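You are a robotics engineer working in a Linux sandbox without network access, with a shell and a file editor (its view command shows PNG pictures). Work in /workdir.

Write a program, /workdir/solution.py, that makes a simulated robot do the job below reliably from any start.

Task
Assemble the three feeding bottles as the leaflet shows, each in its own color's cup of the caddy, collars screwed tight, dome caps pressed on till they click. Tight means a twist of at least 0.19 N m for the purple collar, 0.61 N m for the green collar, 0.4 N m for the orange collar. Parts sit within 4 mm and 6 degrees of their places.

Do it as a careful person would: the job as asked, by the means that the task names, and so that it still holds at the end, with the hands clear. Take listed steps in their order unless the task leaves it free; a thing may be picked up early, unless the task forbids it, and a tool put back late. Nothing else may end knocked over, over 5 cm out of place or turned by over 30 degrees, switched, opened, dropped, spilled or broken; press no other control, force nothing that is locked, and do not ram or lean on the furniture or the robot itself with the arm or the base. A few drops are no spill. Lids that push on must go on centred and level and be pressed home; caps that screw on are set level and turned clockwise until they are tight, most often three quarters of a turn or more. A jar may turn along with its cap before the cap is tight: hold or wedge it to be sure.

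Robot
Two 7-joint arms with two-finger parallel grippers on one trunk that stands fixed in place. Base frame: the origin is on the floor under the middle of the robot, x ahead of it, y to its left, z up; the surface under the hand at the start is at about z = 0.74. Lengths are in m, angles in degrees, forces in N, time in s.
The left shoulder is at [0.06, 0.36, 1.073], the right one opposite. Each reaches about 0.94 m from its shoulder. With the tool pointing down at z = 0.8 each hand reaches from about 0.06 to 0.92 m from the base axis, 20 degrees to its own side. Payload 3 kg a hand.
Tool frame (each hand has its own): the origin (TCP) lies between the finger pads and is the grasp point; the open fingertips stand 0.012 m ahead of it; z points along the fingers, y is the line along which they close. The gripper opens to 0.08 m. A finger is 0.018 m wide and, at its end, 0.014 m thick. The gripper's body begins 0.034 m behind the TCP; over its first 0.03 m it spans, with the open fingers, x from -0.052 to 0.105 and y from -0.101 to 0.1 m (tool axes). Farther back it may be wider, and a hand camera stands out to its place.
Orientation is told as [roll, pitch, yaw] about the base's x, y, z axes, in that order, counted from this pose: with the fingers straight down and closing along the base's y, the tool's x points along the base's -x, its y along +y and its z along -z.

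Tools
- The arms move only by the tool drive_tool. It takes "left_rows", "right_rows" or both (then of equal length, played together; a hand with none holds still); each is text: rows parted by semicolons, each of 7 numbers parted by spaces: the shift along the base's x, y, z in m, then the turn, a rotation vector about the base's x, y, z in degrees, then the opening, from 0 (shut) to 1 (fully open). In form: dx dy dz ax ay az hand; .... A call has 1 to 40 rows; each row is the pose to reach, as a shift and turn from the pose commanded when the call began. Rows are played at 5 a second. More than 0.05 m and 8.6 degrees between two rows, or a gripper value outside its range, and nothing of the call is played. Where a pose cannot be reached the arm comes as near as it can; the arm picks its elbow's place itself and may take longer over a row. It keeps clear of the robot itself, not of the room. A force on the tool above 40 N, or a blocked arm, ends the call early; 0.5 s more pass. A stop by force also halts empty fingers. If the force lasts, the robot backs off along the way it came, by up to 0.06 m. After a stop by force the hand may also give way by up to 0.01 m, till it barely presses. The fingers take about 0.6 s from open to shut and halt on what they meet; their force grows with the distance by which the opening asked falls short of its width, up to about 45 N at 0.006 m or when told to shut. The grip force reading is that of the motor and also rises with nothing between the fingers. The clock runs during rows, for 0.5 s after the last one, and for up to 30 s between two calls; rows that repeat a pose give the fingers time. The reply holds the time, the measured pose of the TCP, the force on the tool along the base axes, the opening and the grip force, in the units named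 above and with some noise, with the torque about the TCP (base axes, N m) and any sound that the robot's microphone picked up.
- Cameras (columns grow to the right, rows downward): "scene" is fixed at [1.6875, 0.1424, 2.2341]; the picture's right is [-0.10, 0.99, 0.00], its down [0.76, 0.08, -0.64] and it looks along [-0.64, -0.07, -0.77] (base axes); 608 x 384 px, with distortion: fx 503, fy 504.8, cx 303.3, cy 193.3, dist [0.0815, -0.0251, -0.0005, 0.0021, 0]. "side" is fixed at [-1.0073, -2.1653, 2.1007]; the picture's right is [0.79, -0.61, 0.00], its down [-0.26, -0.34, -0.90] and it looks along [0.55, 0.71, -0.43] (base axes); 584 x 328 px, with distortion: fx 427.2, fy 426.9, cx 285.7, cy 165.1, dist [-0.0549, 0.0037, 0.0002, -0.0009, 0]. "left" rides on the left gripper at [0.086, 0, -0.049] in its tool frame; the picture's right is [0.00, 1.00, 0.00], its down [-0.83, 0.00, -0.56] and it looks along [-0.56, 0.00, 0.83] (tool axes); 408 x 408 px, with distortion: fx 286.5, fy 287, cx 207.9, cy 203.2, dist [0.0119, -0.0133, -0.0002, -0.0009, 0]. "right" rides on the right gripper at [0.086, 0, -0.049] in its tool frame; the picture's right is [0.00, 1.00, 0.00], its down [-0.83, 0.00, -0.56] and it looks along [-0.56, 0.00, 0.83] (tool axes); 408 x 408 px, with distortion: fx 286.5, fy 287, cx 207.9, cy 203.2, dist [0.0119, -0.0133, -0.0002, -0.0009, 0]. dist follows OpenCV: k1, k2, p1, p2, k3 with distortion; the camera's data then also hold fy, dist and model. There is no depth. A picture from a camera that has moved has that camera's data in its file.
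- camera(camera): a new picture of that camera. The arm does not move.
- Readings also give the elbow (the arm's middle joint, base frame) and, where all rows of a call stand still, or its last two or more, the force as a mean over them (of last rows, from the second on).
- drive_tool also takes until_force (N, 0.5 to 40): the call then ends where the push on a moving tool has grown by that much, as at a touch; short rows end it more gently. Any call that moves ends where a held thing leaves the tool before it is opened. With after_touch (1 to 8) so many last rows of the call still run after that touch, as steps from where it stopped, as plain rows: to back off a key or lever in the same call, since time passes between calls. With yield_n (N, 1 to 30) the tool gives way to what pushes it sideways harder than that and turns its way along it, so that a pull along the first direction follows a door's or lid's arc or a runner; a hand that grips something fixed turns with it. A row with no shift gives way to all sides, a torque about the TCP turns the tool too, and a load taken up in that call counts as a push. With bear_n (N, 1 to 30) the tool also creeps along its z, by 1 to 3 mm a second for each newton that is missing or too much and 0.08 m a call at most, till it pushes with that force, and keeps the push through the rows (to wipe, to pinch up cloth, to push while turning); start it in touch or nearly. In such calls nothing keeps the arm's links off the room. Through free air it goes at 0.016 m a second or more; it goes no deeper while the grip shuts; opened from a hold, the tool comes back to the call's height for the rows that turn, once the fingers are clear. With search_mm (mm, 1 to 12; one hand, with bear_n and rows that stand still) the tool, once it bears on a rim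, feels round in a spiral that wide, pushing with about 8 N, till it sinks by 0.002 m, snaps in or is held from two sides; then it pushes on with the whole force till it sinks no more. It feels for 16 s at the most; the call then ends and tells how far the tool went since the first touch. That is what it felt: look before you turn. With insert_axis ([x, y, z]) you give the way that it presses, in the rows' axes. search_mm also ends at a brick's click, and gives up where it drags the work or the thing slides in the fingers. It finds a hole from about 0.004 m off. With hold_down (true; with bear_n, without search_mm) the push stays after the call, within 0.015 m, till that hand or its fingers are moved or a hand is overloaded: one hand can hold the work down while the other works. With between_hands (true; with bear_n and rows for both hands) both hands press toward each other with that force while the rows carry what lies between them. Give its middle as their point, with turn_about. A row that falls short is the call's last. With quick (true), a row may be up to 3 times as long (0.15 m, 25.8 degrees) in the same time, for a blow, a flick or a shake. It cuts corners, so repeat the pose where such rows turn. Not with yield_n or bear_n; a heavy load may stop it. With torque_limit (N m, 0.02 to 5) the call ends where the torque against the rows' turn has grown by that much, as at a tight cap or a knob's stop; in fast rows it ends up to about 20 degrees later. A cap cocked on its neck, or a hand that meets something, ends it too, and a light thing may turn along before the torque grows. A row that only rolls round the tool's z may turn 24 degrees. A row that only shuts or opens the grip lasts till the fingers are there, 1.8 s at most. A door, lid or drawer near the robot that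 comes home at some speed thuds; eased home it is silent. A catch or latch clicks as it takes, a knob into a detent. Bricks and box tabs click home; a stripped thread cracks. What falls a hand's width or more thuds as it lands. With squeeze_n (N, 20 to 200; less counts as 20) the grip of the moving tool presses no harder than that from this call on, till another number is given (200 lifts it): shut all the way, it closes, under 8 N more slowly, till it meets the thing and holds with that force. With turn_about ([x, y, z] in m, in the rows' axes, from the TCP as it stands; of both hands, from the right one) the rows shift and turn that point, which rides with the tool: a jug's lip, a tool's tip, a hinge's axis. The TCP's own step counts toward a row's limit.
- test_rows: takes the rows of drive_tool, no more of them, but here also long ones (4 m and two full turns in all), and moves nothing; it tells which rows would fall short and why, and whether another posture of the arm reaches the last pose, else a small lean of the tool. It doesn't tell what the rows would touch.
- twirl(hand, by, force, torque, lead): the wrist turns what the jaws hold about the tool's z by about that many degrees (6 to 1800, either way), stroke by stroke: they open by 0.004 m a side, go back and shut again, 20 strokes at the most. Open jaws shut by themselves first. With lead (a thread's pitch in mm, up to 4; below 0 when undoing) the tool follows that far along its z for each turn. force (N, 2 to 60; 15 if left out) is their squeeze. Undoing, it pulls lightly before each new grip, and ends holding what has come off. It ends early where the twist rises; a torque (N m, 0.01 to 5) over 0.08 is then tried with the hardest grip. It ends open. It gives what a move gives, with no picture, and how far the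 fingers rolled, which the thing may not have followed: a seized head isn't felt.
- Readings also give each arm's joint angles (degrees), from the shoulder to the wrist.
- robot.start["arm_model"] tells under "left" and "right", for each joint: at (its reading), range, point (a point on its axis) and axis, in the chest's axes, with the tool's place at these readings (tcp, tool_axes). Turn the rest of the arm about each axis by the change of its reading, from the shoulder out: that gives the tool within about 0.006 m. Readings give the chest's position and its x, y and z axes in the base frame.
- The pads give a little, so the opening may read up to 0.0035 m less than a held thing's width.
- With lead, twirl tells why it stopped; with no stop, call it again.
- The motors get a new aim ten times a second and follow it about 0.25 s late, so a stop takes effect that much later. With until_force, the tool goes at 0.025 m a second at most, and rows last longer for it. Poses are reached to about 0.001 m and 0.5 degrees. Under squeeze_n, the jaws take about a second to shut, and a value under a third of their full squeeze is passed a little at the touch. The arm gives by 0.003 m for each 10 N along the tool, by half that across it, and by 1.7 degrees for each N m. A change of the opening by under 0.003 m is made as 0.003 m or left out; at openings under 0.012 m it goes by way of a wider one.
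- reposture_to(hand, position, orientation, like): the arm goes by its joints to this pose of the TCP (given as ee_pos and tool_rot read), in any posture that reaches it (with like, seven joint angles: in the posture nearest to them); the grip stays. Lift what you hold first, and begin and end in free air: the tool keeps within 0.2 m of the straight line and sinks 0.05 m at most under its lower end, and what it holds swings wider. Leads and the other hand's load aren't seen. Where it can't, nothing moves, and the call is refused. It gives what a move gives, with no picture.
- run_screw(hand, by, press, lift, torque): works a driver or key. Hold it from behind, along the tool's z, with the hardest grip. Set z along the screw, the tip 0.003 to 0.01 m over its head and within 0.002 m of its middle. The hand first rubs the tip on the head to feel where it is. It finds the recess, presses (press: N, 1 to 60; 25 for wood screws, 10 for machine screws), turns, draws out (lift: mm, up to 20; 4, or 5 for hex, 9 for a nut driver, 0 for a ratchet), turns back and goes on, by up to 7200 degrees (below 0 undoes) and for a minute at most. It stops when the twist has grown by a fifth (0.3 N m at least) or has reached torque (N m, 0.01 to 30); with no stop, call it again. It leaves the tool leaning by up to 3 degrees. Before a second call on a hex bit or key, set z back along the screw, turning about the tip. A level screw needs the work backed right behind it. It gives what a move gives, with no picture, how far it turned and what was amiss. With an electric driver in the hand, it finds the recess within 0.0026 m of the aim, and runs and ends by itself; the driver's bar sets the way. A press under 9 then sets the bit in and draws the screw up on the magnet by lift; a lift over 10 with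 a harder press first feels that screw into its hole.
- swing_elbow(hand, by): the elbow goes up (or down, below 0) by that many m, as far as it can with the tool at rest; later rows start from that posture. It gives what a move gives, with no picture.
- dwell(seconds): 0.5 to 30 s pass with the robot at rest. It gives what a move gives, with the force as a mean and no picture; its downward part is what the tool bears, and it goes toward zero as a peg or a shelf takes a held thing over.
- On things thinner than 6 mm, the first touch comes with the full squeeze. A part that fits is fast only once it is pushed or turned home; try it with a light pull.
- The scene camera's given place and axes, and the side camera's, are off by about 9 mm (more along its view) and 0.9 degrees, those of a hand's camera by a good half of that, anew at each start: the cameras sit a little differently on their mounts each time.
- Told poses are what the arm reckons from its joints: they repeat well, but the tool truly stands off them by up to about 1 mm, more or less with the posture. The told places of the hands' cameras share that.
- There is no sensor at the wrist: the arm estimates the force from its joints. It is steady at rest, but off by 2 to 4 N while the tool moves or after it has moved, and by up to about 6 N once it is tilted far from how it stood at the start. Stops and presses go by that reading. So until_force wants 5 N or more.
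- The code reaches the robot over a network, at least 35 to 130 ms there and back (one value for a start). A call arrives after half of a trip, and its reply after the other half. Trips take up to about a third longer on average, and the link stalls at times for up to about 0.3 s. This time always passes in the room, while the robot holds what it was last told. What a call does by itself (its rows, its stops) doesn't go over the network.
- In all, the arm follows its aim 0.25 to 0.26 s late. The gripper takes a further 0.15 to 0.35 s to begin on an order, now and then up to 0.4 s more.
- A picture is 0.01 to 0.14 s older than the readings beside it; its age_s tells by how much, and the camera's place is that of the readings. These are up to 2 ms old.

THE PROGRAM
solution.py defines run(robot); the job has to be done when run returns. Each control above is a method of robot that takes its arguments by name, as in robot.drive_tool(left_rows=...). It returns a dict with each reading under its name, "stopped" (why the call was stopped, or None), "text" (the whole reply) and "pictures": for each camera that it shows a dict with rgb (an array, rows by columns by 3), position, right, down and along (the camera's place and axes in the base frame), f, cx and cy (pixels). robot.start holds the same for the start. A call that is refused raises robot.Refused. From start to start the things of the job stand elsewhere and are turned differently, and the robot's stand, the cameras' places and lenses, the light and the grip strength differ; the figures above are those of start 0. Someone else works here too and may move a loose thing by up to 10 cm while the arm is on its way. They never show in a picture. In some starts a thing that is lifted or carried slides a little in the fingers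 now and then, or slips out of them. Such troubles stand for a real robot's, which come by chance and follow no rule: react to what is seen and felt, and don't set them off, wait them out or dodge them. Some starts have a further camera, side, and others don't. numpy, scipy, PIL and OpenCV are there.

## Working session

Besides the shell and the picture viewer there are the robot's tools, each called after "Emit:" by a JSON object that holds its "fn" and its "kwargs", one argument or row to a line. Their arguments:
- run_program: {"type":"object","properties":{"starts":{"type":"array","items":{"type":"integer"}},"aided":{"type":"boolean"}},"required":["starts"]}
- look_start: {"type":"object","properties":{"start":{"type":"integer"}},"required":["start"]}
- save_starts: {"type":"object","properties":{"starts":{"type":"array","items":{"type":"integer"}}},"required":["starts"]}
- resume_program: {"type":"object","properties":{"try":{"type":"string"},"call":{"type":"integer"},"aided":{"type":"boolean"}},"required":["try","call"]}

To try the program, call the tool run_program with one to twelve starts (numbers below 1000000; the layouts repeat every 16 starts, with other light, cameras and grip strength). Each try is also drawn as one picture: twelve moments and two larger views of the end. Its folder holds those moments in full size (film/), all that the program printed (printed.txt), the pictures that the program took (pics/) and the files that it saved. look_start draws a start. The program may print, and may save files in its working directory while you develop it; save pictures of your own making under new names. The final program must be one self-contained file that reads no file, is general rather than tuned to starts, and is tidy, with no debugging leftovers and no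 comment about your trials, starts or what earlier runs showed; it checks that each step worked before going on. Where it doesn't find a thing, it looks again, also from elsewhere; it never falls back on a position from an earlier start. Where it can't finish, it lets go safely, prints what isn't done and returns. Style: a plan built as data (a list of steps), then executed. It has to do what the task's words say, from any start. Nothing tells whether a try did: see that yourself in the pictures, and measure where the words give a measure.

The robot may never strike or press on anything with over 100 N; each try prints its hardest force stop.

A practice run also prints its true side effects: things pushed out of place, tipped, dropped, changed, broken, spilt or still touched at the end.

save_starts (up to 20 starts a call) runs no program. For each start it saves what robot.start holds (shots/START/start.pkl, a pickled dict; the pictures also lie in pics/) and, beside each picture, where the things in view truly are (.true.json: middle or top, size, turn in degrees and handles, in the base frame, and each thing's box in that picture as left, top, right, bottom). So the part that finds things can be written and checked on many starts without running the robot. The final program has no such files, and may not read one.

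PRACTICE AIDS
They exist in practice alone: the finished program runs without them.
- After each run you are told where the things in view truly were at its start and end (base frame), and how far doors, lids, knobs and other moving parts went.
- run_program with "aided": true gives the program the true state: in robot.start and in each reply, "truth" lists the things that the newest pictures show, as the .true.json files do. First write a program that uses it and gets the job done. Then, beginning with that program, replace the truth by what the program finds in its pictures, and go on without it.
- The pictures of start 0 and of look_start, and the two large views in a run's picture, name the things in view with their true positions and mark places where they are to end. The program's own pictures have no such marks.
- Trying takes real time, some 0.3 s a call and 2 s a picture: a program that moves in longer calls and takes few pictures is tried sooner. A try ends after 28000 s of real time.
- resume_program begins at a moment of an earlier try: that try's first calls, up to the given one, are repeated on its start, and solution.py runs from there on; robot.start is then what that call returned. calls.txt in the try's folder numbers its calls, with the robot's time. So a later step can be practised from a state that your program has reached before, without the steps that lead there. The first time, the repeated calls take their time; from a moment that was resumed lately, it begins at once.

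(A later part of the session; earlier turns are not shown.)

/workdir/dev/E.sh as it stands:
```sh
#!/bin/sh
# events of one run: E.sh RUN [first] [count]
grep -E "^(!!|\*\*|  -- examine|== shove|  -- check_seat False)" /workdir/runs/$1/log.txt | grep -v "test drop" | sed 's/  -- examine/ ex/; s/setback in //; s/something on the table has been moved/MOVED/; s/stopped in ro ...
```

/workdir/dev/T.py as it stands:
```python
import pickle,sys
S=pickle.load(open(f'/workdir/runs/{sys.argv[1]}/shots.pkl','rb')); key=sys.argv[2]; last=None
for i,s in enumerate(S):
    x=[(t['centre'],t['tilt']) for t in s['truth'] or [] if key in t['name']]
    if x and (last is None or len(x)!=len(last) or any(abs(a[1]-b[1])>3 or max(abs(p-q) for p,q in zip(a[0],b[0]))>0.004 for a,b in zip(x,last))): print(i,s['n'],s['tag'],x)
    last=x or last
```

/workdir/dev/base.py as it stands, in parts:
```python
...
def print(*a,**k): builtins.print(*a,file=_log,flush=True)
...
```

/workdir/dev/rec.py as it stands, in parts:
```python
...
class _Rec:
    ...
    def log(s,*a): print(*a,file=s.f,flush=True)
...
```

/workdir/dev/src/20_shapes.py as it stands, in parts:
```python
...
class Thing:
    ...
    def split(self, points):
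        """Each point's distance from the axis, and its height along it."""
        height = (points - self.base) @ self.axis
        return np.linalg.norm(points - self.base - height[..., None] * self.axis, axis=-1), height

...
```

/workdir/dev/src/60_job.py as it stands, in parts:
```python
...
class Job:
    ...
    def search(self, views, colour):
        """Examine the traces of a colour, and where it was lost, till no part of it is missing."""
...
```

View /workdir/v/a.png

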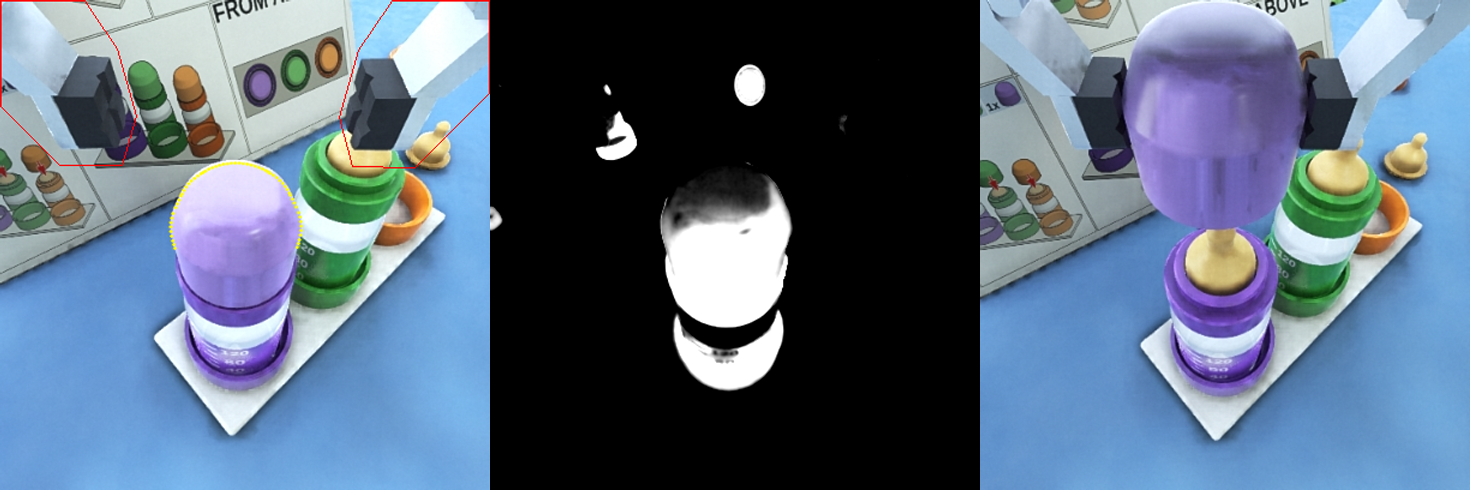

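```bash
cd /workdir/dev; cat > stat.py <<'E'
import re,glob,collections,numpy as np,sys
D=collections.defaultdict(list)
for f in glob.glob('/workdir/runs/'+sys.argv[1]+'/log.txt'):
    for l in open(f):
        m=re.search(r'^(  -- (sight|see_held|aim_point)|    ) (?:True |False |\[.*?\] )?([a-z ]+?) \[.*s=([\d.]+) err=\[([^]]*)\]',l)
        if m:
            e=np.array(m.group(5).split(),float)
            if np.abs(e).max()<8: D[(m.group(2) or 'survey',m.group(3))].append(float(m.group(4)))
for w in ('survey','sight','see_held','aim_point'):
    print(w,' | '.join(f"{k[1].replace('purple ','p').replace('green ','g').replace('orange ','o')} {len(D[k])}: "+' '.join(f'{x:.2f}'[1:] for x in np.percentile(D[k],[0,5,50])) for k in sorted(D,key=lambda k:k[1].split()[::-1]) if k[0]==w))
E
mv stat.py scores.py; python scores.py '0[23]*'; f=../runs/039_start11/log.txt; n=$(grep -n 'check_seat False purple collar' $f | head -1 | cut -d: -f1); sed -n "$((n-62)),$((n))p" $f | sed -E 's/ q=\[[^]]*\]//' | grep -E "^(  --|==|!!|    >>)| 1[0-9]r|squeeze" | cut -c1-150; python T.py 039_start11 caddy
```

```text
survey gbottle 64: .70 .71 .74 | obottle 64: .62 .63 .70 | pbottle 56: .71 .71 .75 | gcollar 64: .67 .69 .90 | ocollar 64: .49 .73 .90 | pcollar 64: .78 .80 .89 | gcup 64: .76 .78 .85 | ocup 64: .76 .76 .84 | pcup 64: .77 .79 .86 | gdome 64: .58 .68 .77 | odome 64: .59 .59 .73 | pdome 64: .54 .67 .74 | nipple 192: .53 .67 .82
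sight gassembly 10: .68 .71 .78 | passembly 12: .70 .71 .78 | gbottle 187: .51 .58 .80 | obottle 269: .39 .44 .74 | pbottle 195: .52 .67 .82 | gcollar 156: .50 .69 .86 | ocollar 167: .63 .77 .92 | pcollar 192: .42 .64 .82 | gcup 4: .48 .50 .68 | gdome 50: .34 .72 .83 | odome 42: .46 .51 .81 | pdome 44: .57 .72 .85 | nipple 341: .54 .65 .85
see_held gassembly 1: .97 .97 .97 | passembly 1: .81 .81 .81 | gbottle 105: .52 .57 .69 | obottle 151: .43 .52 .68 | pbottle 99: .57 .61 .74 | gcollar 23: .65 .69 .84 | ocollar 33: .49 .55 .74 | pcollar 33: .67 .69 .85 | gdome 23: .35 .41 .74 | odome 20: .40 .41 .58 | pdome 46: .42 .43 .54 | nipple 122: .43 .59 .76
aim_point gcup 66: .60 .68 .86 | ocup 62: .51 .56 .80 | pcup 56: .61 .74 .91
    >> stopped in row 6 (left hand): touch
  -- check_seat True purple collar [ 0.6169 -0.0363  0.8492] lean=0.0 s=0.82 err=[-2.1  0.7 -0.9] tilt=0
== run_down purple
  -- sight True purple collar [ 0.6175 -0.038   0.8492] lean=0.0 s=0.92 err=[-1.5 -1.  -0.9] tilt=0
#423 [738] L 4r p=[0.6168, -0.038, 0.8673] r=[0.2, 0.0, 54.4] F=[-0.4, 0.1, -0.3] Tz=0.07 w=0.0525 {'squeeze_n': 200}
#427 [744] L 11r p=[0.619, -0.038, 0.8659] r=[0.3, 0.4, -110.3] F=[1.8, 3.0, 11.9] Tz=0.06 w=0.0525 
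  -- sight True purple collar [ 0.6162 -0.0396  0.8469] lean=0.0 s=0.93 err=[-1.8 -1.6 -0.2] tilt=0
#438 [760] L 4r p=[0.6164, -0.0396, 0.8668] r=[0.2, 0.1, 54.6] F=[0.6, 0.5, 0.5] Tz=0.1 w=0.0525 {'squeeze_n': 200}
#442 [766] L 11r p=[0.6182, -0.0392, 0.8655] r=[0.1, 0.1, -110.0] F=[0.6, 3.0, 12.4] Tz=0.16 w=0.0525 
  -- sight True purple collar [ 0.6142 -0.0412  0.8445] lean=0.0 s=0.80 err=[-0.8 -2.2  0.4] tilt=0
#455 [785] L 4r p=[0.6147, -0.0414, 0.8673] r=[-0.1, -0.1, 54.6] F=[0.1, 0.4, 1.0] Tz=0.01 w=0.0521 {'squeeze_n': 200}
#459 [790] L 11r p=[0.615, -0.0407, 0.8675] r=[-0.4, 0.0, -110.1] F=[-1.7, 5.6, 18.1] Tz=0.22 w=0.0521 
  -- check_seat False purple collar [ 0.6107 -0.0389  0.8407] lean=0.0 s=0.70 err=[-1.3  2.1 -3.4] tilt=0
0 4  [([0.63, -0.122, 0.758], 0)]
```

```bash
cd /workdir/dev; ./E.sh 039_start12 16 8; python T.py 039_start12 "green collar"; f=../runs/039_start12/log.txt; n=$(grep -n 'check_seat False nipple' $f | head -1 | cut -d: -f1); sed -n "$((n-10)),$((n+4))p" $f | sed -E 's/ Tz=[-0-9.]*//; s/ q=\[[^]]*\]//' | cut -c1-150; echo; f=../runs/039_start2/log.txt; n=$(grep -n '== bring_caddy' $f | head -1 | cut -d: -f1); sed -n "$((n+14)),$((n+26))p" $f | sed -E 's/ Tz=[-0-9.]*//; s/ q=\[[^]]*\]//' | cut -c1-150; python T.py 039_start2 caddy
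```

```text
 ex False green [ 0.857 -0.45 0.857] 
 ex False green [ 0.203 -0.681 0.769] 
 ex False green [ 0.204 -0.605 0.786] 
 ex True green [ 1.01 -0.635 0.77 ] green collar [ 1.0377 -0.6326 0.7869] lean=86.3 s=0.72 err=[-3921.8 -5064.3 760.6] tilt=90
== shove green collar
!! shove the green collar cannot be reached
 ex False green [ 0.835 -0.665 0.79 ] 
 ex True green [ 1.035 -0.644 0.77 ] green collar [ 1.0631 -0.6366 0.767 ] lean=90.0 s=0.66 err=[-3894.1 -5068.5 740. ] tilt=90
0 4  [([0.458, 0.113, 0.752], 0)]
16 68 recover [([0.454, 0.117, 0.752], 0)]
115 561 recover [([4.819, 4.271, 0.027], 90)]
116 562 recover [([4.824, 4.277, 0.027], 90)]
117 564 recover [([4.957, 4.42, 0.027], 90)]
  -- sight True orange bottle [ 0.7414 -0.0503  0.749 ] lean=0.0 s=0.94 err=[ 0.4 -0.3  0. ] tilt=0
  -- aim_point [ 0.7414 -0.0503  0.749 ] 
#388 [668] L 2r p=[0.7413, -0.0507, 0.8827] r=[-0.3, 0.0, -31.1] F=[-1.7, 0.7, -0.5] w=0.0261 
#389 [670] L 4r p=[0.7413, -0.0507, 0.8826] r=[-0.3, 0.0, -31.1] F=[-1.8, 0.6, -0.5] w=0.0261 
#390 [671] L 6r p=[0.7416, -0.0499, 0.8721] r=[-0.3, 0.0, -31.1] F=[-0.1, 0.1, 1.4] w=0.0261 {'until_force': 6.0}
    >> stopped in row 5 (left hand): touch
#391 [673] L 4r p=[0.7416, -0.05, 0.8721] r=[-0.3, 0.0, -31.1] F=[-0.3, 0.0, 1.0] w=0.0305 
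#392 [674] L 4r p=[0.7416, -0.0499, 0.8721] r=[-0.3, 0.0, -31.1] F=[-0.1, -0.1, 1.1] w=0.0425 
#393 [675] L 2r p=[0.741, -0.0506, 0.9311] r=[-0.3, 0.0, -31.1] F=[-0.9, 0.3, 0.6] w=0.0425 
#394 pic 91 left
  -- check_seat False nipple [ 0.7407 -0.0497  0.8527] lean=0.0 s=0.63 err=[-0.3  0.3  3.4] tilt=0
#395 [679] L 15r p=[0.7419, -0.0493, 0.8715] r=[-0.3, 0.0, -31.1] F=[-1.2, 0.4, -0.1] w=0.0425 {'until_force': 6.0}
#396 [681] L 4r p=[0.742, -0.0492, 0.8716] r=[-0.3, 0.0, -31.0] F=[-1.2, 0.4, -0.2] w=0.026 {'squeeze_n': 20}
!! setback in seat the fingers do not hold the nipple
== recover

  -- sight True green cup [0.853  0.1243 0.749 ] lean=0.0 s=0.48 err=[-0.   0.3  0. ] tilt=0
#44 [80] L 4r p=[0.8526, 0.1242, 0.8051] r=[0.1, -12.1, -36.2] F=[0.9, 0.2, -1.4] w=0.08 
#45 [83] L 9r p=[0.8527, 0.1241, 0.7695] r=[0.1, -12.1, -36.2] F=[0.2, 0.2, 0.4] w=0.08 {'until_force': 6.0}
#46 [84] L 4r p=[0.8527, 0.1242, 0.7695] r=[0.1, -12.1, -36.6] F=[-2.6, 1.7, 1.5] w=0.07 {'squeeze_n': 200}
#47 [87] L 9r p=[0.8127, 0.1405, 0.7692] r=[0.1, -12.2, -52.6] F=[-0.3, 0.5, 1.1] w=0.0694 
#48 [88] L 4r p=[0.8126, 0.1408, 0.7703] r=[0.1, -12.2, -52.7] F=[-0.2, 0.6, -0.3] w=0.0734 
#49 [90] L 4r p=[0.8125, 0.1408, 0.7702] r=[0.1, -12.2, -52.7] F=[-0.1, 0.8, -0.3] w=0.08 
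#50 [91] L 4r p=[0.812, 0.1409, 0.9396] r=[0.0, -12.2, -52.6] F=[-0.3, 0.1, 0.1] w=0.08 
#51 pic 14 left
== seat bottle purple
== take left purple bottle
#52 [95] L 10r p=[0.6752, -0.0523, 0.8879] r=[0.2, 0.1, -34.1] F=[0.7, -0.4, 0.9] w=0.059 
#53 pic 15 left
0 4  [([0.853, 0.124, 0.758], 0)]
14 51 take [([0.813, 0.139, 0.758], 0)]
```

```bash
cd /workdir; ls; ls dev dev/src; wc -l dev/src/*.py; cat dev/mk.sh
```

```text
dev
pics
runs
shots
solution.py
start0
v
dev:
E.sh
L.sh
R.sh
S.sh
T.py
base.py
col.py
d1.py
d2.py
d3.py
e1.py
e10.py
e11.py
e12.py
e13.py
e14.py
e15.py
e2.py
e3.py
e4.py
e5.py
e6.py
e7.py
e8.py
e9.py
ed.py
hook.py
ik.py
lay.py
mk.sh
mont.py
mounts.pkl
mounts2.pkl
off.py
plan.py
rec.py
scores.py
sh.py
shape.py
shape2.py
src
src_029
src_035
t1.py
t2.py
t3.py
t4.py
t5.py
t6.py
tile.py

dev/src:
00_head.py
10_motion.py
20_shapes.py
30_view.py
40_find.py
50_space.py
60_job.py
70_plan.py
   29 dev/src/00_head.py
  220 dev/src/10_motion.py
  195 dev/src/20_shapes.py
  213 dev/src/30_view.py
  223 dev/src/40_find.py
  148 dev/src/50_space.py
  954 dev/src/60_job.py
   66 dev/src/70_plan.py
 2048 total
#!/bin/sh
# mk.sh [final | "CHAOS dict" max seed]
cd /workdir/dev
if [ "$1" = final ]; then cat src/*.py > ../solution.py; else cat src/*.py rec.py hook.py > ../solution.py; printf "CHAOS=${1:-None}\nCHAOS_MAX=${2:-0}\nCHAOS_SEED=${3:-0}\n" >> ../solution.py; fi
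python -c "import ast;ast.parse(open('/workdir/solution.py').read())" && wc -l ../solution.py
python -m pyflakes ../solution.py 2>/dev/null | head
```

```bash
cd /workdir/dev/src; cat 00_head.py 10_motion.py
```

```text
"""Assemble three feeding bottles in their caddy.

The hand cameras find the parts by fitting their outlines to the pictures. The plan then
puts on bottles, nipples, collars and dome caps in the order of the leaflet. A collar is
run down in the cup, and tightened in the air while the other hand holds the bottle.

Lengths are in m, angles in degrees. A pose is (x, y, z, yaw, pitch) in the base frame;
at pitch 0 the fingers point down, and a negative pitch swings them toward the heading.
"""
import functools
import itertools
import math
from collections import Counter
from dataclasses import dataclass, field

import cv2
import numpy as np
from scipy.ndimage import map_coordinates
from scipy.optimize import least_squares
from scipy.spatial.transform import Rotation

TABLE = 0.74
UP = np.array([0.0, 0.0, 1.0])
COLOURS = ('purple', 'green', 'orange')


class Setback(Exception):
    """A step did not go as it should have."""


# ---------------------------------------------------------------------------- the arms

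DOWN = np.diag([-1.0, 1.0, -1.0])
JAW_SPAN = 0.08
WRIST_BACK, WRIST_ASIDE, WRIST_REACH = 0.207, 0.088, 0.712
UPPER_ARM, FOREARM, FOREARM_KINK = 0.3266, 0.3928, 12.1
TWIST_RANGE = (-195.0, 105.0)


def tool_axes(yaw, pitch=0.0):
    return Rotation.from_euler('yz', [pitch, yaw], degrees=True).as_matrix() @ DOWN


def heading(angle):
    return np.array([math.cos(math.radians(angle)), math.sin(math.radians(angle)), 0.0])


def bearing(vector):
    return math.degrees(math.atan2(vector[1], vector[0]))


def nearest_turn(angle, to):
    return angle + 360.0 * round((to - angle) / 360.0)


def pose_at(xy, z, yaw, pitch=0.0):
    return np.array([xy[0], xy[1], z, yaw, pitch], float)


def raised(pose, by):
    return pose + np.array([0.0, 0.0, by, 0.0, 0.0])


class Arm:
    """The readings of one arm, the pose it was last sent to, and what it can reach."""

    def __init__(self, side, start):
        self.side = side
        self.sign = 1 if side == 'left' else -1
        self.shoulder = np.add(start['chest position'], start['arm_model'][side]['point'][0])
        self.load = []
        self.mount = np.zeros(6)
        self.read(start, 0.0)
        self.read(start, self.azimuth(self.pos) + self.sign * self.joints[6])
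        self.opening = min(1.0, self.width / JAW_SPAN)
        self.aim, self.aim_axes = self.pose.copy(), self.axes

    def read(self, reply, yaw_near):
        self.pos, angles, self.force, self.torque, self.joints, self.elbow = (
            np.array(reply[f'{self.side}_{key}'], float) for key in
            ('ee_pos', 'tool_rot', 'contact_force', 'ft_torque', 'joint angles', 'elbow'))
        self.width = float(reply[f'{self.side}_gripper_width'])
        self.axes = Rotation.from_euler('xyz', angles, degrees=True).as_matrix() @ DOWN
        yaw = nearest_turn(bearing(self.axes[:, 1]) - 90.0, yaw_near)
        pitch = math.degrees(math.atan2(-self.axes[:, 2] @ heading(yaw), -self.axes[2, 2]))
        self.pose = np.array([*self.pos, yaw, pitch])

    def rebase(self):
        """Count the next rows from where the tool is; true while it presses on nothing."""
        self.aim = np.array([*self.pos, *self.aim[3:]])
        if Rotation.from_matrix(self.axes @ self.aim_axes.T).magnitude() > math.radians(0.7):
            self.aim, self.aim_axes = self.pose.copy(), self.axes

    def azimuth(self, point):
        return bearing(point[:2] - self.shoulder[:2])

    def yaws(self, point):
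        """The least and the greatest yaw that the wrist allows over a point."""
        return sorted(self.azimuth(point) + self.sign * twist for twist in TWIST_RANGE)

    def wrist(self, pose):
        along = tool_axes(*pose[3:])[:, 2]
        flange = pose[:3] - WRIST_BACK * along
        aside = self.shoulder - flange
        aside -= (aside @ along) * along
        return flange + WRIST_ASIDE * aside / np.linalg.norm(aside)

    def slack(self, pose):
        """How much farther the arm could stretch."""
        return WRIST_REACH - np.linalg.norm(self.wrist(pose) - self.shoulder)

    def underside(self, pose):
        """The way that the forearm's underside faces, with the elbow up."""
        way = self.wrist(pose) - self.shoulder
        length = np.linalg.norm(way)
        corner = (length ** 2 + FOREARM ** 2 - UPPER_ARM ** 2) / (2 * length * FOREARM)
        dip = math.acos(min(corner, 1.0)) - math.asin(way[2] / length) + math.radians(FOREARM_KINK)
        return -math.sin(dip) * heading(bearing(way)) - math.cos(dip) * UP

    def reaches(self, pose):
        """Within the arm's length, and within the turn and the backward bend of its wrist."""
        axes, slack, azimuth = tool_axes(*pose[3:]), self.slack(pose), self.azimuth(pose)
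        twist = nearest_turn(bearing((self.wrist(pose) - pose[:3]) @ axes), pose[3] - azimuth)
        return (0.0 <= slack < 0.505 - 0.002 * abs(pose[4]) and -205.0 < self.sign * twist < 118.0
                and axes[:, 2] @ self.underside(pose) > -0.35)

    def drawn_in(self, pose):
        """The pose, drawn level toward the shoulder as far as the arm's length demands."""
        pose = pose.copy()
        while self.slack(pose) < 0.0:
            pose[:3] -= 0.002 * heading(self.azimuth(pose))
        return pose

    def line(self, goal, step, turn):
        """Poses from the last aim to the goal, at most step and turn apart."""
        way = goal - self.aim
        count = max(1, math.ceil(np.linalg.norm(way[:3]) / step),
                    math.ceil(np.linalg.norm(way[3:]) / turn))
        return [self.aim + way * (k + 1) / count for k in range(count)]

    def rows(self, poses):
        rows = []
        for pose in poses:
            turn = Rotation.from_matrix(tool_axes(*pose[3:]) @ self.aim_axes.T)
            numbers = (*(pose[:3] - self.aim[:3]), *turn.as_rotvec(degrees=True), self.opening)
            rows.append(' '.join(f'{number:.5f}' for number in numbers))
        return ';'.join(rows)


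class Mover:
    """Turns poses into calls of drive_tool and keeps both arms' readings up to date."""

    def __init__(self, robot):
        self.robot = robot
        self.arms = [Arm(side, robot.start) for side in ('left', 'right')]
        self.heard = ''

    def other(self, arm):
        return self.arms[1 - self.arms.index(arm)]

    def play(self, paths, **options):
        """Play each arm's poses together. Tells why they ended early, or None."""
        length = max(len(path) for path in paths.values())
        paths = {arm: path + path[-1:] * (length - len(path)) for arm, path in paths.items()}
        self.heard, first = '', 0
        while first < length:
            last = first + 1
            while last < min(length, first + 40) and all(
                    abs(path[last][3] - arm.aim[3]) < 170.0 for arm, path in paths.items()):
                last += 1
            rows = {f'{arm.side}_rows': arm.rows(path[first:last]) for arm, path in paths.items()}
            reply = self.robot.drive_tool(**rows, **options)
            self.heard += ' '.join(
                line for line in reply['text'].splitlines() if line.startswith('heard'))
            stop = reply['stopped'] or ('out of reach' if 'out of reach' in reply['text'] else None)
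            for arm in self.arms:
                goal = paths[arm][last - 1] if arm in paths else arm.aim
                arm.read(reply, (arm.aim[3] + goal[3]) / 2)
                if arm in paths and stop:
                    arm.rebase()
                elif arm in paths:
                    arm.aim, arm.aim_axes = goal, tool_axes(*goal[3:])
            if stop:
                return stop
            first = last
        return None

    def push(self, arm, goal, step=0.004, turn=8.0, hold=0, **options):
        """Go on from the last aim, which lies beyond the tool while it presses."""
        return self.play({arm: arm.line(goal, step, turn) + [goal] * hold}, **options)

    def move_all(self, goals, step=0.045, turn=8.0, hold=0):
        """Move through free air."""
        for arm in goals:
            arm.rebase()
        stop = self.play({arm: arm.line(goal, step, turn) + [goal] * hold
                          for arm, goal in goals.items()})
        if stop:
            raise Setback(stop)

    def move(self, arm, goal, **options):
        self.move_all({arm: goal}, **options)

    def cross(self, arm, goal):
        """Move through free air high up, bending the way inward where it is out of reach."""
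        arm.rebase()
        step = 0.03 if max(abs(goal[4]), abs(arm.aim[4])) > 5.0 else 0.042
        stop = self.play({arm: [arm.drawn_in(pose) for pose in arm.line(goal, step, 7.0)] + [goal]})
        if stop:
            raise Setback(stop)

    def settle(self, arm, goal):
        """Move through free air, and take out what error is left."""
        for _ in range(3):
            self.move(arm, goal, step=0.02, hold=3)
            if np.linalg.norm(arm.pos - goal[:3]) < 0.0005:
                break

    def spin(self, arm, yaw, hold=1):
        """Turn the upright tool about its own axis, which may go faster than other turns."""
        stop = self.push(arm, pose_at(arm.aim, arm.aim[2], yaw), turn=20.0, hold=hold)
        if stop:
            raise Setback(stop)

    def raise_elbow(self, arm):
        """Bring an elbow that has drifted aside back up, with the tool at rest."""
        aside = (arm.elbow - arm.shoulder) @ heading(arm.azimuth(arm.wrist(arm.pose)) + 90.0)
        if abs(aside) > 0.06:
            arm.read(self.robot.swing_elbow(hand=arm.side, by=0.3), arm.pose[3])
            arm.rebase()

    def reposture(self, arm, pose, joints):
        """Go by the joints to an upright pose in the given posture, unless the arm is there."""
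        if np.max(np.abs(arm.joints - joints)) > 45.0 or np.linalg.norm(arm.pos - pose[:3]) > 0.01:
            reply = self.robot.reposture_to(hand=arm.side, position=pose[:3].tolist(),
                                            orientation=[0.0, 0.0, float(pose[3])],
                                            like=joints.tolist())
            arm.read(reply, pose[3])
            arm.rebase()

    def jaws(self, arm, width, **options):
        arm.opening = min(1.0, width / JAW_SPAN)
        self.play({arm: [arm.aim] * 4}, **options)

    def release(self, arm, width):
        """Open a little first, since fingers that spring wide open jolt what they held."""
        self.jaws(arm, arm.width + 0.004)
        self.jaws(arm, width)
```

```bash
cd /workdir/dev/src; cat 20_shapes.py 30_view.py
```

```text
# --------------------------------------------------------------------------- the parts

@dataclass(frozen=True)
class Kind:
    """A round part. Heights count from its base; the profile is (radius, height) pairs."""
    profile: tuple
    sleeve: tuple = None      # the heights between which a clear part is coloured
    grip: float = 0.0         # where the fingers take it
    seat: float = 0.0         # its base above the table, once assembled
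    give: float = 0.0         # the share of its width that it loses in a grip
    leans: tuple = ()         # how it may lie after a fall

    @property
    def height(self):
        return self.profile[-1][1]

    @property
    def radius(self):
        return max(radius for radius, _ in self.profile)

    @property
    def middle(self):
        """The height of the middle of what is coloured."""
        return sum(self.sleeve) / 2 if self.sleeve else self.height / 2

    def width_at(self, height):
        """The width that fingers meet at this height."""
        radii, heights = np.array(self.profile).T
        return 2 * np.max(np.interp(height + np.linspace(-0.011, 0.011, 12), heights, radii))


BODY, SLEEVE = ((0.028, 0.0), (0.028, 0.079), (0.0215, 0.090)), (0.0125, 0.0675)
KINDS = {
    'cup': Kind(((0.035, 0.0), (0.035, 0.0263)), grip=0.020, seat=0.009),
    'bottle': Kind((*BODY, (0.0215, 0.106)), SLEEVE, grip=0.102, seat=0.009, leans=(90,)),
    'nipple': Kind(((0.0162, 0.0), (0.0162, 0.006), (0.0216, 0.0061), (0.0216, 0.0086),
                    (0.0151, 0.0087), (0.0154, 0.018), (0.0133, 0.024), (0.007, 0.029),
                    (0.0053, 0.033), (0.0057, 0.042), (0.0025, 0.0453)),
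                   grip=0.0225, seat=0.109, give=0.15, leans=(115,)),
    'collar': Kind(((0.0268, 0.0), (0.027, 0.0164), (0.0212, 0.0165), (0.0212, 0.0238)),
                   grip=0.020, seat=0.1037, leans=(90, 128, 180)),
    'dome': Kind(((0.025, 0.0), (0.025, 0.0257), (0.0205, 0.036), (0.0175, 0.0395), (0.012, 0.041)),
                 grip=0.025, seat=0.1207, give=0.05, leans=(90, 133, 180)),
    'assembly': Kind((*BODY, (0.0215, 0.0946), (0.027, 0.0947), (0.027, 0.111), (0.0212, 0.1111),
                      (0.0212, 0.1185), (0.007, 0.129), (0.0057, 0.1453)),
                     SLEEVE, grip=0.1155, seat=0.009, leans=(90,)),
}
CUP_PITCH = 0.085
PARTS = ('bottle', 'nipple', 'collar', 'dome')


@dataclass(eq=False)
class Thing:
    kind: str
    colour: str
    base: np.ndarray
    axis: np.ndarray = field(default_factory=lambda: UP)
    score: float = 0.0        # how well its outline last fitted, from 0 to 1
    pinch: np.ndarray = None  # the line along which fingers squeeze it

    def __str__(self):
        return 'nipple' if self.kind == 'nipple' else f'{self.colour} {self.kind}'

    @property
    def sort(self):
        return self.kind, self.colour

    @property
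    def shape(self):
        return KINDS[self.kind]

    @property
    def middle(self):
        return self.at(self.shape.middle)

    @property
    def lean(self):
        return math.degrees(math.acos(np.clip(self.axis[2], -1.0, 1.0)))

    @property
    def fallen(self):
        return self.lean > 12.0

    @property
    def bounds(self):
        """The z of its lowest and of its highest point."""
        radii, heights = np.array(self.shape.profile).T
        middles = self.base[2] + heights * self.axis[2]
        spread = radii * np.linalg.norm(self.axis[:2])
        return np.min(middles - spread), np.max(middles + spread)

    def at(self, height):
        return self.base + height * self.axis

    def copy(self):
        return Thing(self.kind, self.colour, self.base, self.axis, self.score, self.pinch)

    def take_place_of(self, other):
        self.base, self.axis, self.score = other.base, other.axis, other.score

    def split(self, points):
        """Each point's distance from the axis, and its height along it."""
        height = (points - self.base) @ self.axis
        return np.linalg.norm(points - self.base - height[..., None] * self.axis, axis=-1), height

    def contains(self, points, margin=0.0):
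        out, height = self.split(points)
        radii, heights = np.array(self.shape.profile).T
        return ((out < np.interp(height, heights, radii) + margin)
                & (height > -margin) & (height < heights[-1] + margin))

    def distance(self, points):
        """How far each point is from the thing, taken as a pile of discs."""
        out, height = (value[..., None] for value in self.split(points))
        radii, heights = np.array(self.shape.profile).T
        beside = out - np.maximum(radii[:-1], radii[1:])
        beyond = np.maximum(heights[:-1] - height, height - heights[1:])
        outside = np.hypot(np.maximum(beside, 0.0), np.maximum(beyond, 0.0))
        return np.min(outside + np.minimum(np.maximum(beside, beyond), 0.0), axis=-1)

    def outline(self, eye):
        """Points where the colour ends as seen from eye, with tangents and outward ways."""
        shape, axis = self.shape, self.axis
        profile = np.array([(shape.radius, z) for z in shape.sleeve] if shape.sleeve
                           else shape.profile)
        out, height = self.split(eye)
        near = eye - self.at(height) + 1e-9 * np.cross(axis, [0.3, 0.5, 0.8])
        near /= np.linalg.norm(near)
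        across = np.cross(axis, near)
        runs = np.diff(profile, axis=0)
        lengths = np.linalg.norm(runs, axis=1)
        faces = np.vstack([[0, -1], runs[:, ::-1] * [1, -1] / lengths[:, None], [0, 1]])
        angles = np.linspace(-np.pi, np.pi, 72, endpoint=False)
        ring = np.outer(np.cos(angles), near) + np.outer(np.sin(angles), across)
        found = []
        for k, (r, z) in enumerate(profile):
            below, above = (face[0] * (out * np.cos(angles) - r) + face[1] * (height - z) > 0
                            for face in faces[k:k + 2])
            keep, way = below != above, faces[k] + faces[k + 1]
            if shape.sleeve:
                keep, way = (below, (0, 1)) if k else (above, (0, -1))
            spokes = ring[keep][::max(1, round(0.02 / r))]
            found.append((self.at(z) + r * spokes, np.cross(axis, spokes),
                          way[0] * spokes + way[1] * axis))
        for (r, z), run, length, face in zip(profile, runs, lengths, faces[1:]):
            lift = r * face[0] - face[1] * (height - z)
            if abs(lift) >= abs(out * face[0]):
                continue
            cos, count = lift / (out * face[0]), max(1, round(length / 0.0025))
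            for sin in math.sqrt(1 - cos * cos) * np.array([1, -1]):
                spoke = cos * near + sin * across
                way = run[0] * spoke + run[1] * axis
                found.append((self.at(z) + r * spoke + np.outer(np.arange(0.5, count) / count, way),
                              np.tile(way / length, (count, 1)),
                              np.tile(face[0] * spoke + face[1] * axis, (count, 1))))
        points, tangents, ways = (np.vstack(column) for column in zip(*found))
        if not shape.sleeve:
            rays = unit(points - eye)
            beside = points + 0.0015 * unit(ways - np.sum(ways * rays, 1)[:, None] * rays)
            along = beside[:, None] + np.linspace(-0.04, 0.04, 41)[:, None] * rays[:, None]
            keep = ~self.contains(along).any(axis=1)
            points, tangents, ways = points[keep], tangents[keep], ways[keep]
        if self.pinch is not None:
            squash = np.eye(3) - shape.give * np.outer(self.pinch, self.pinch)
            points, tangents = self.base + (points - self.base) @ squash, tangents @ squash
        return points, tangents, ways


def seated(kind, colour, point):
    """A part as it sits in the end over this point."""
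    return Thing(kind, 'orange' if kind == 'nipple' else colour,
                 np.array([*point[:2], TABLE + KINDS[kind].seat]))


def posed(kind, colour, point, leans, resting=True):
    """The part with its middle at a point, or on the table below it, leaning every way."""
    for lean in leans:
        count = max(1, round(13 * math.sin(math.radians(lean))))
        for way in np.arange(count) * 360.0 / count:
            thing = Thing(kind, colour, np.zeros(3), tool_axes(way, lean) @ -UP)
            thing.base = point - thing.middle
            if resting:
                thing.base[2] += TABLE + (thing.shape.seat if kind == 'cup' else 0.0) - thing.bounds[0]
            yield thing


def unit(vectors):
    return vectors / np.maximum(np.linalg.norm(vectors, axis=-1, keepdims=True), 1e-12)



def crosswise(axis):
    first = unit(np.cross(axis, UP) + [1e-6, 0.0, 0.0])
    return np.array([first, np.cross(axis, first)])

# ------------------------------------------------------------------------ the pictures

HUES = {'purple': (272.0, 42.0), 'green': (132.0, 52.0), 'orange': (30.0, 38.0)}
TABLE_HUE, TABLE_RGB = (213.0, 16.0), np.array([0.30, 0.42, 0.57], np.float32)


def ramp(values, low, high):
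    return np.clip((values - low) / (high - low), 0.0, 1.0)


def hue_match(hsv, hue, spread):
    return ramp(np.abs((hsv[..., 0] - hue + 180.0) % 360.0 - 180.0), spread + 6.0, spread - 6.0)


def sample(image, pixels):
    return map_coordinates(image, [pixels[..., 1], pixels[..., 0]], order=1, mode='nearest')


class View:
    """A picture of a hand camera, with maps of how much each pixel has of each colour."""

    def __init__(self, picture, arm):
        self.arm, self.tool = arm, (arm.pos, arm.axes, arm.width)
        self.told_eye = np.array(picture['position'], float)
        self.told_axes = np.array([picture[key] for key in ('right', 'down', 'along')], float)
        self.focal = np.array([picture['f'], picture.get('fy', picture['f'])], float)
        self.centre = np.array([picture['cx'], picture['cy']], float)
        self.lens = np.array(picture.get('dist', np.zeros(5)), float)
        rgb = cv2.GaussianBlur(np.asarray(picture['rgb'], np.float32) / 255, (0, 0), 0.7)
        self.size = np.array(rgb.shape[1::-1])
        hsv = cv2.cvtColor(rgb, cv2.COLOR_RGB2HSV)
        blue = (hue_match(hsv, *TABLE_HUE) > 0.5) & (hsv[..., 1] > 0.25) & (hsv[..., 2] > 0.15)
        if blue.mean() > 0.1:
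            gains = TABLE_RGB / np.median(rgb[blue], axis=0)
            rgb = rgb * np.sqrt(gains / gains.mean())
            hsv = cv2.cvtColor(rgb, cv2.COLOR_RGB2HSV)
        self.rgb, self.saturation = rgb, hsv[..., 1]
        vivid = ramp(hsv[..., 1], 0.10, 0.32) * ramp(hsv[..., 1] * hsv[..., 2], 0.015, 0.05)
        self.tint = {colour: vivid * hue_match(hsv, *HUES[colour]) for colour in COLOURS}
        self.tint['orange'] *= ramp(hsv[..., 1], 0.10, 0.45)
        self.table = vivid * hue_match(hsv, *TABLE_HUE)
        self.remount()

    def remount(self):
        """Apply what is known of how the camera really sits on its hand."""
        self.eye, self.axes = self.mounted(self.arm.mount)
        self.fingers = self.finger_mask()

    def mounted(self, mount):
        return (self.told_eye + mount[:3] @ self.told_axes,
                Rotation.from_rotvec(mount[3:]).as_matrix() @ self.told_axes)

    def finger_mask(self):
        pos, axes, width = self.tool
        mask = np.zeros(self.size[::-1], np.uint8)
        for side in (-1, 1):
            corners = [(x, side * (width / 2 + y), z) for x in (-0.011, 0.011)
                       for y, z in ((-0.001, 0.013), (0.016, 0.013), (-0.001, -0.007),
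                                    (0.010, -0.034), (0.032, -0.034))]
            pixels = self.project(pos + np.array(corners) @ axes.T)
            cv2.fillConvexPoly(mask, cv2.convexHull(pixels.astype(np.int32)), 1)
        return mask

    def project(self, points):
        local = (points - self.eye) @ self.axes.T
        flat = np.clip(local[..., :2] / np.maximum(local[..., 2:], 1e-4), -1.2, 1.2)
        x, y = flat[..., 0], flat[..., 1]
        k1, k2, p1, p2, k3 = self.lens
        r2 = x * x + y * y
        scale = 1 + r2 * (k1 + r2 * (k2 + r2 * k3))
        bent = np.stack([x * scale + 2 * p1 * x * y + p2 * (r2 + 2 * x * x),
                         y * scale + 2 * p2 * x * y + p1 * (r2 + 2 * y * y)], axis=-1)
        return bent * self.focal + self.centre

    def on_level(self, pixel, z):
        """The point at height z that a pixel shows."""
        flat = cv2.undistortPoints(((pixel - self.centre) / self.focal).reshape(1, 1, 2),
                                   np.eye(3), self.lens)
        ray = np.append(flat.ravel(), 1.0) @ self.axes
        return self.eye + ray * (z - self.eye[2]) / min(ray[2], -0.05)

    def shows(self, pixels, border=4):
        inside = np.all((pixels >= border) & (pixels < self.size - border), axis=-1)
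        return inside & (sample(self.fingers, pixels) == 0)

    def cover(self, things):
        """A mask of the pixels that the things take up, with a margin."""
        mask = np.zeros(self.size[::-1], np.uint8)
        for thing in things:
            spokes = np.array([heading(angle)[:2] for angle in range(0, 360, 20)]) @ crosswise(thing.axis)
            points = np.vstack([thing.at(z) + (r + 0.004) * spokes for r, z in thing.shape.profile])
            pixels = self.project(points).astype(np.int32)
            cv2.fillConvexPoly(mask, cv2.convexHull(pixels), 1)
        return cv2.dilate(mask, np.ones((5, 5), np.uint8))

    def edges(self, thing, others=()):
        """The open part of a thing's outline: points, their pixels, outward pixel normals."""
        points, tangents, ways = thing.outline(self.eye)
        pixels = self.project(points)
        keep = self.shows(pixels)
        reach = np.linalg.norm(points - self.eye, axis=1)[:, None]
        rays = (points - self.eye) / reach
        silhouette = (ways @ thing.axis < 0.5)[:, None] if thing.shape.sleeve else True
        for other in others:
            way = other.at(other.shape.height / 2) - self.eye
            if other is not thing and np.linalg.norm(np.cross(way, unit(thing.middle - self.eye))) < 0.13:
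                depths = (rays @ way)[:, None] + np.linspace(-0.06, 0.06, 31)
                hits = other.contains(self.eye + depths[..., None] * rays[:, None], 0.001)
                blends = silhouette if other.colour == thing.colour and not other.shape.sleeve else False
                keep &= ~(hits & (blends | (depths < reach - 0.003))).any(axis=1)
        points, tangents, ways, pixels = points[keep], tangents[keep], ways[keep], pixels[keep]
        normals = unit(self.project(points + 1e-4 * tangents) - pixels)[:, ::-1] * [1, -1]
        outward = np.sum((self.project(points + 1e-4 * ways) - pixels) * normals, axis=1)
        return points, pixels, normals * np.where(outward < 0, -1.0, 1.0)[:, None]

    def step(self, colour, pixels, normals):
        """How much more of the colour lies just inside the pixels than just outside."""
        tint = self.tint[colour]
        return sample(tint, pixels - 2.2 * normals) - sample(tint, pixels + 2.2 * normals)

    def offsets(self, colour, pixels, normals):
        """How far out along each normal the sharpest change lies, and how much that counts."""
        places = np.arange(-4.0, 4.01, 0.5)
        line = pixels[:, None] + places[:, None] * normals[:, None]
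        shades = np.sqrt(np.stack([sample(self.rgb[..., k], line) for k in range(3)], axis=-1))
        change = shades[:, 2:] - shades[:, :-2]
        change = np.linalg.norm(change - 0.7 * change.mean(axis=-1, keepdims=True), axis=-1)
        peak, rows = change[:, 1:-1].argmax(axis=1) + 1, np.arange(len(pixels))
        before, top, after = (change[rows, peak + k] for k in (-1, 0, 1))
        shift = np.clip((before - after) / np.minimum(2 * (before - 2 * top + after), -1e-9), -1, 1)
        offsets = places[peak + 1] + 0.5 * shift
        steps = self.step(colour, pixels + offsets[:, None] * normals, normals)
        return offsets, ramp(steps, 0.1, 0.5) * (top >= np.maximum(before, after))


@dataclass
class Freedom:
    """A way in which a fit may move a thing: along a direction, or round it at a pivot."""
    direction: np.ndarray
    span: float
    pivot: np.ndarray = None

    def speed(self, points):
        if self.pivot is None:
            return np.broadcast_to(self.direction, points.shape)
        return np.cross(self.direction, points - self.pivot) * math.radians(1.0)

    def apply(self, thing, amount):
        if self.pivot is None:
            thing.base = thing.base + amount * self.direction
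        else:
            turn = Rotation.from_rotvec(amount * self.direction, degrees=True).as_matrix()
            thing.base, thing.axis = self.pivot + turn @ (thing.base - self.pivot), turn @ thing.axis


def sliding(span):
    return [Freedom(direction, span) for direction in np.eye(3)[:2]]


def shifting(thing, span):
    """The ways in which a thing on the table may be elsewhere than it is thought to be."""
    return sliding(span) + [Freedom(UP, 15.0, thing.middle)] * (10.0 < thing.lean < 170.0)


def fit(things, views, freedoms, others=(), rounds=3, riders=()):
    """Move things as one body till their outlines match the views. Returns the match."""
    def outlines():
        found = []
        for thing, view in itertools.product(things, views):
            points, pixels, normals = view.edges(thing, others)
            if len(points) >= 8:
                speeds = np.stack([view.project(points + 1e-3 * way.span * way.speed(points))
                                   for way in freedoms], axis=-1)
                found.append((thing.colour, view, pixels, normals,
                              1e3 * (speeds - pixels[..., None])))
        return found

    def shift(shares):
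        for thing, (way, share) in itertools.product({*things, *riders}, zip(freedoms, shares)):
            way.apply(thing, share * way.span)

    found = outlines()
    if found:
        reach = np.max([np.linalg.norm(speeds, axis=1).mean(axis=0) for *_, speeds in found], 0)
        most = int(6000 ** (1 / len(freedoms)) // 2)
        counts = np.minimum(np.ceil(reach / 2.0), most).astype(int)
        grid = np.stack(np.meshgrid(*(np.arange(-n, n + 1) / max(n, 1) for n in counts)), -1)
        grid = grid.reshape(-1, len(freedoms))
        match = sum(view.step(colour, pixels[::2] + np.einsum('nik,gk->gni', speeds[::2], grid),
                              normals[::2]).sum(axis=1)
                    for colour, view, pixels, normals, speeds in found)
        shift(grid[np.argmax(match * (1 - 0.03 * np.sum(grid ** 2, axis=1)))])
        found = outlines()
    for _ in range(rounds):
        if not found:
            break
        slopes = np.vstack([np.einsum('ni,nik->nk', normals, speeds)
                            for *_, normals, speeds in found])
        offsets, trust = np.hstack([view.offsets(colour, pixels, normals)
                                    for colour, view, pixels, normals, _ in found])
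        shares = np.zeros(len(freedoms))
        for _ in range(4):
            weighted = slopes.T * trust / (1 + (offsets - slopes @ shares) ** 2)
            shares = np.linalg.solve(weighted @ slopes + 4 * np.eye(len(shares)), weighted @ offsets)
        shift(shares)
        found = outlines()
    steps = [view.step(colour, pixels, normals) for colour, view, pixels, normals, _ in found]
    score = float(np.sum(np.hstack(steps + [[]]))) / max(sum(map(len, steps)), 25)
    for thing in things:
        thing.score = score
    return score
```

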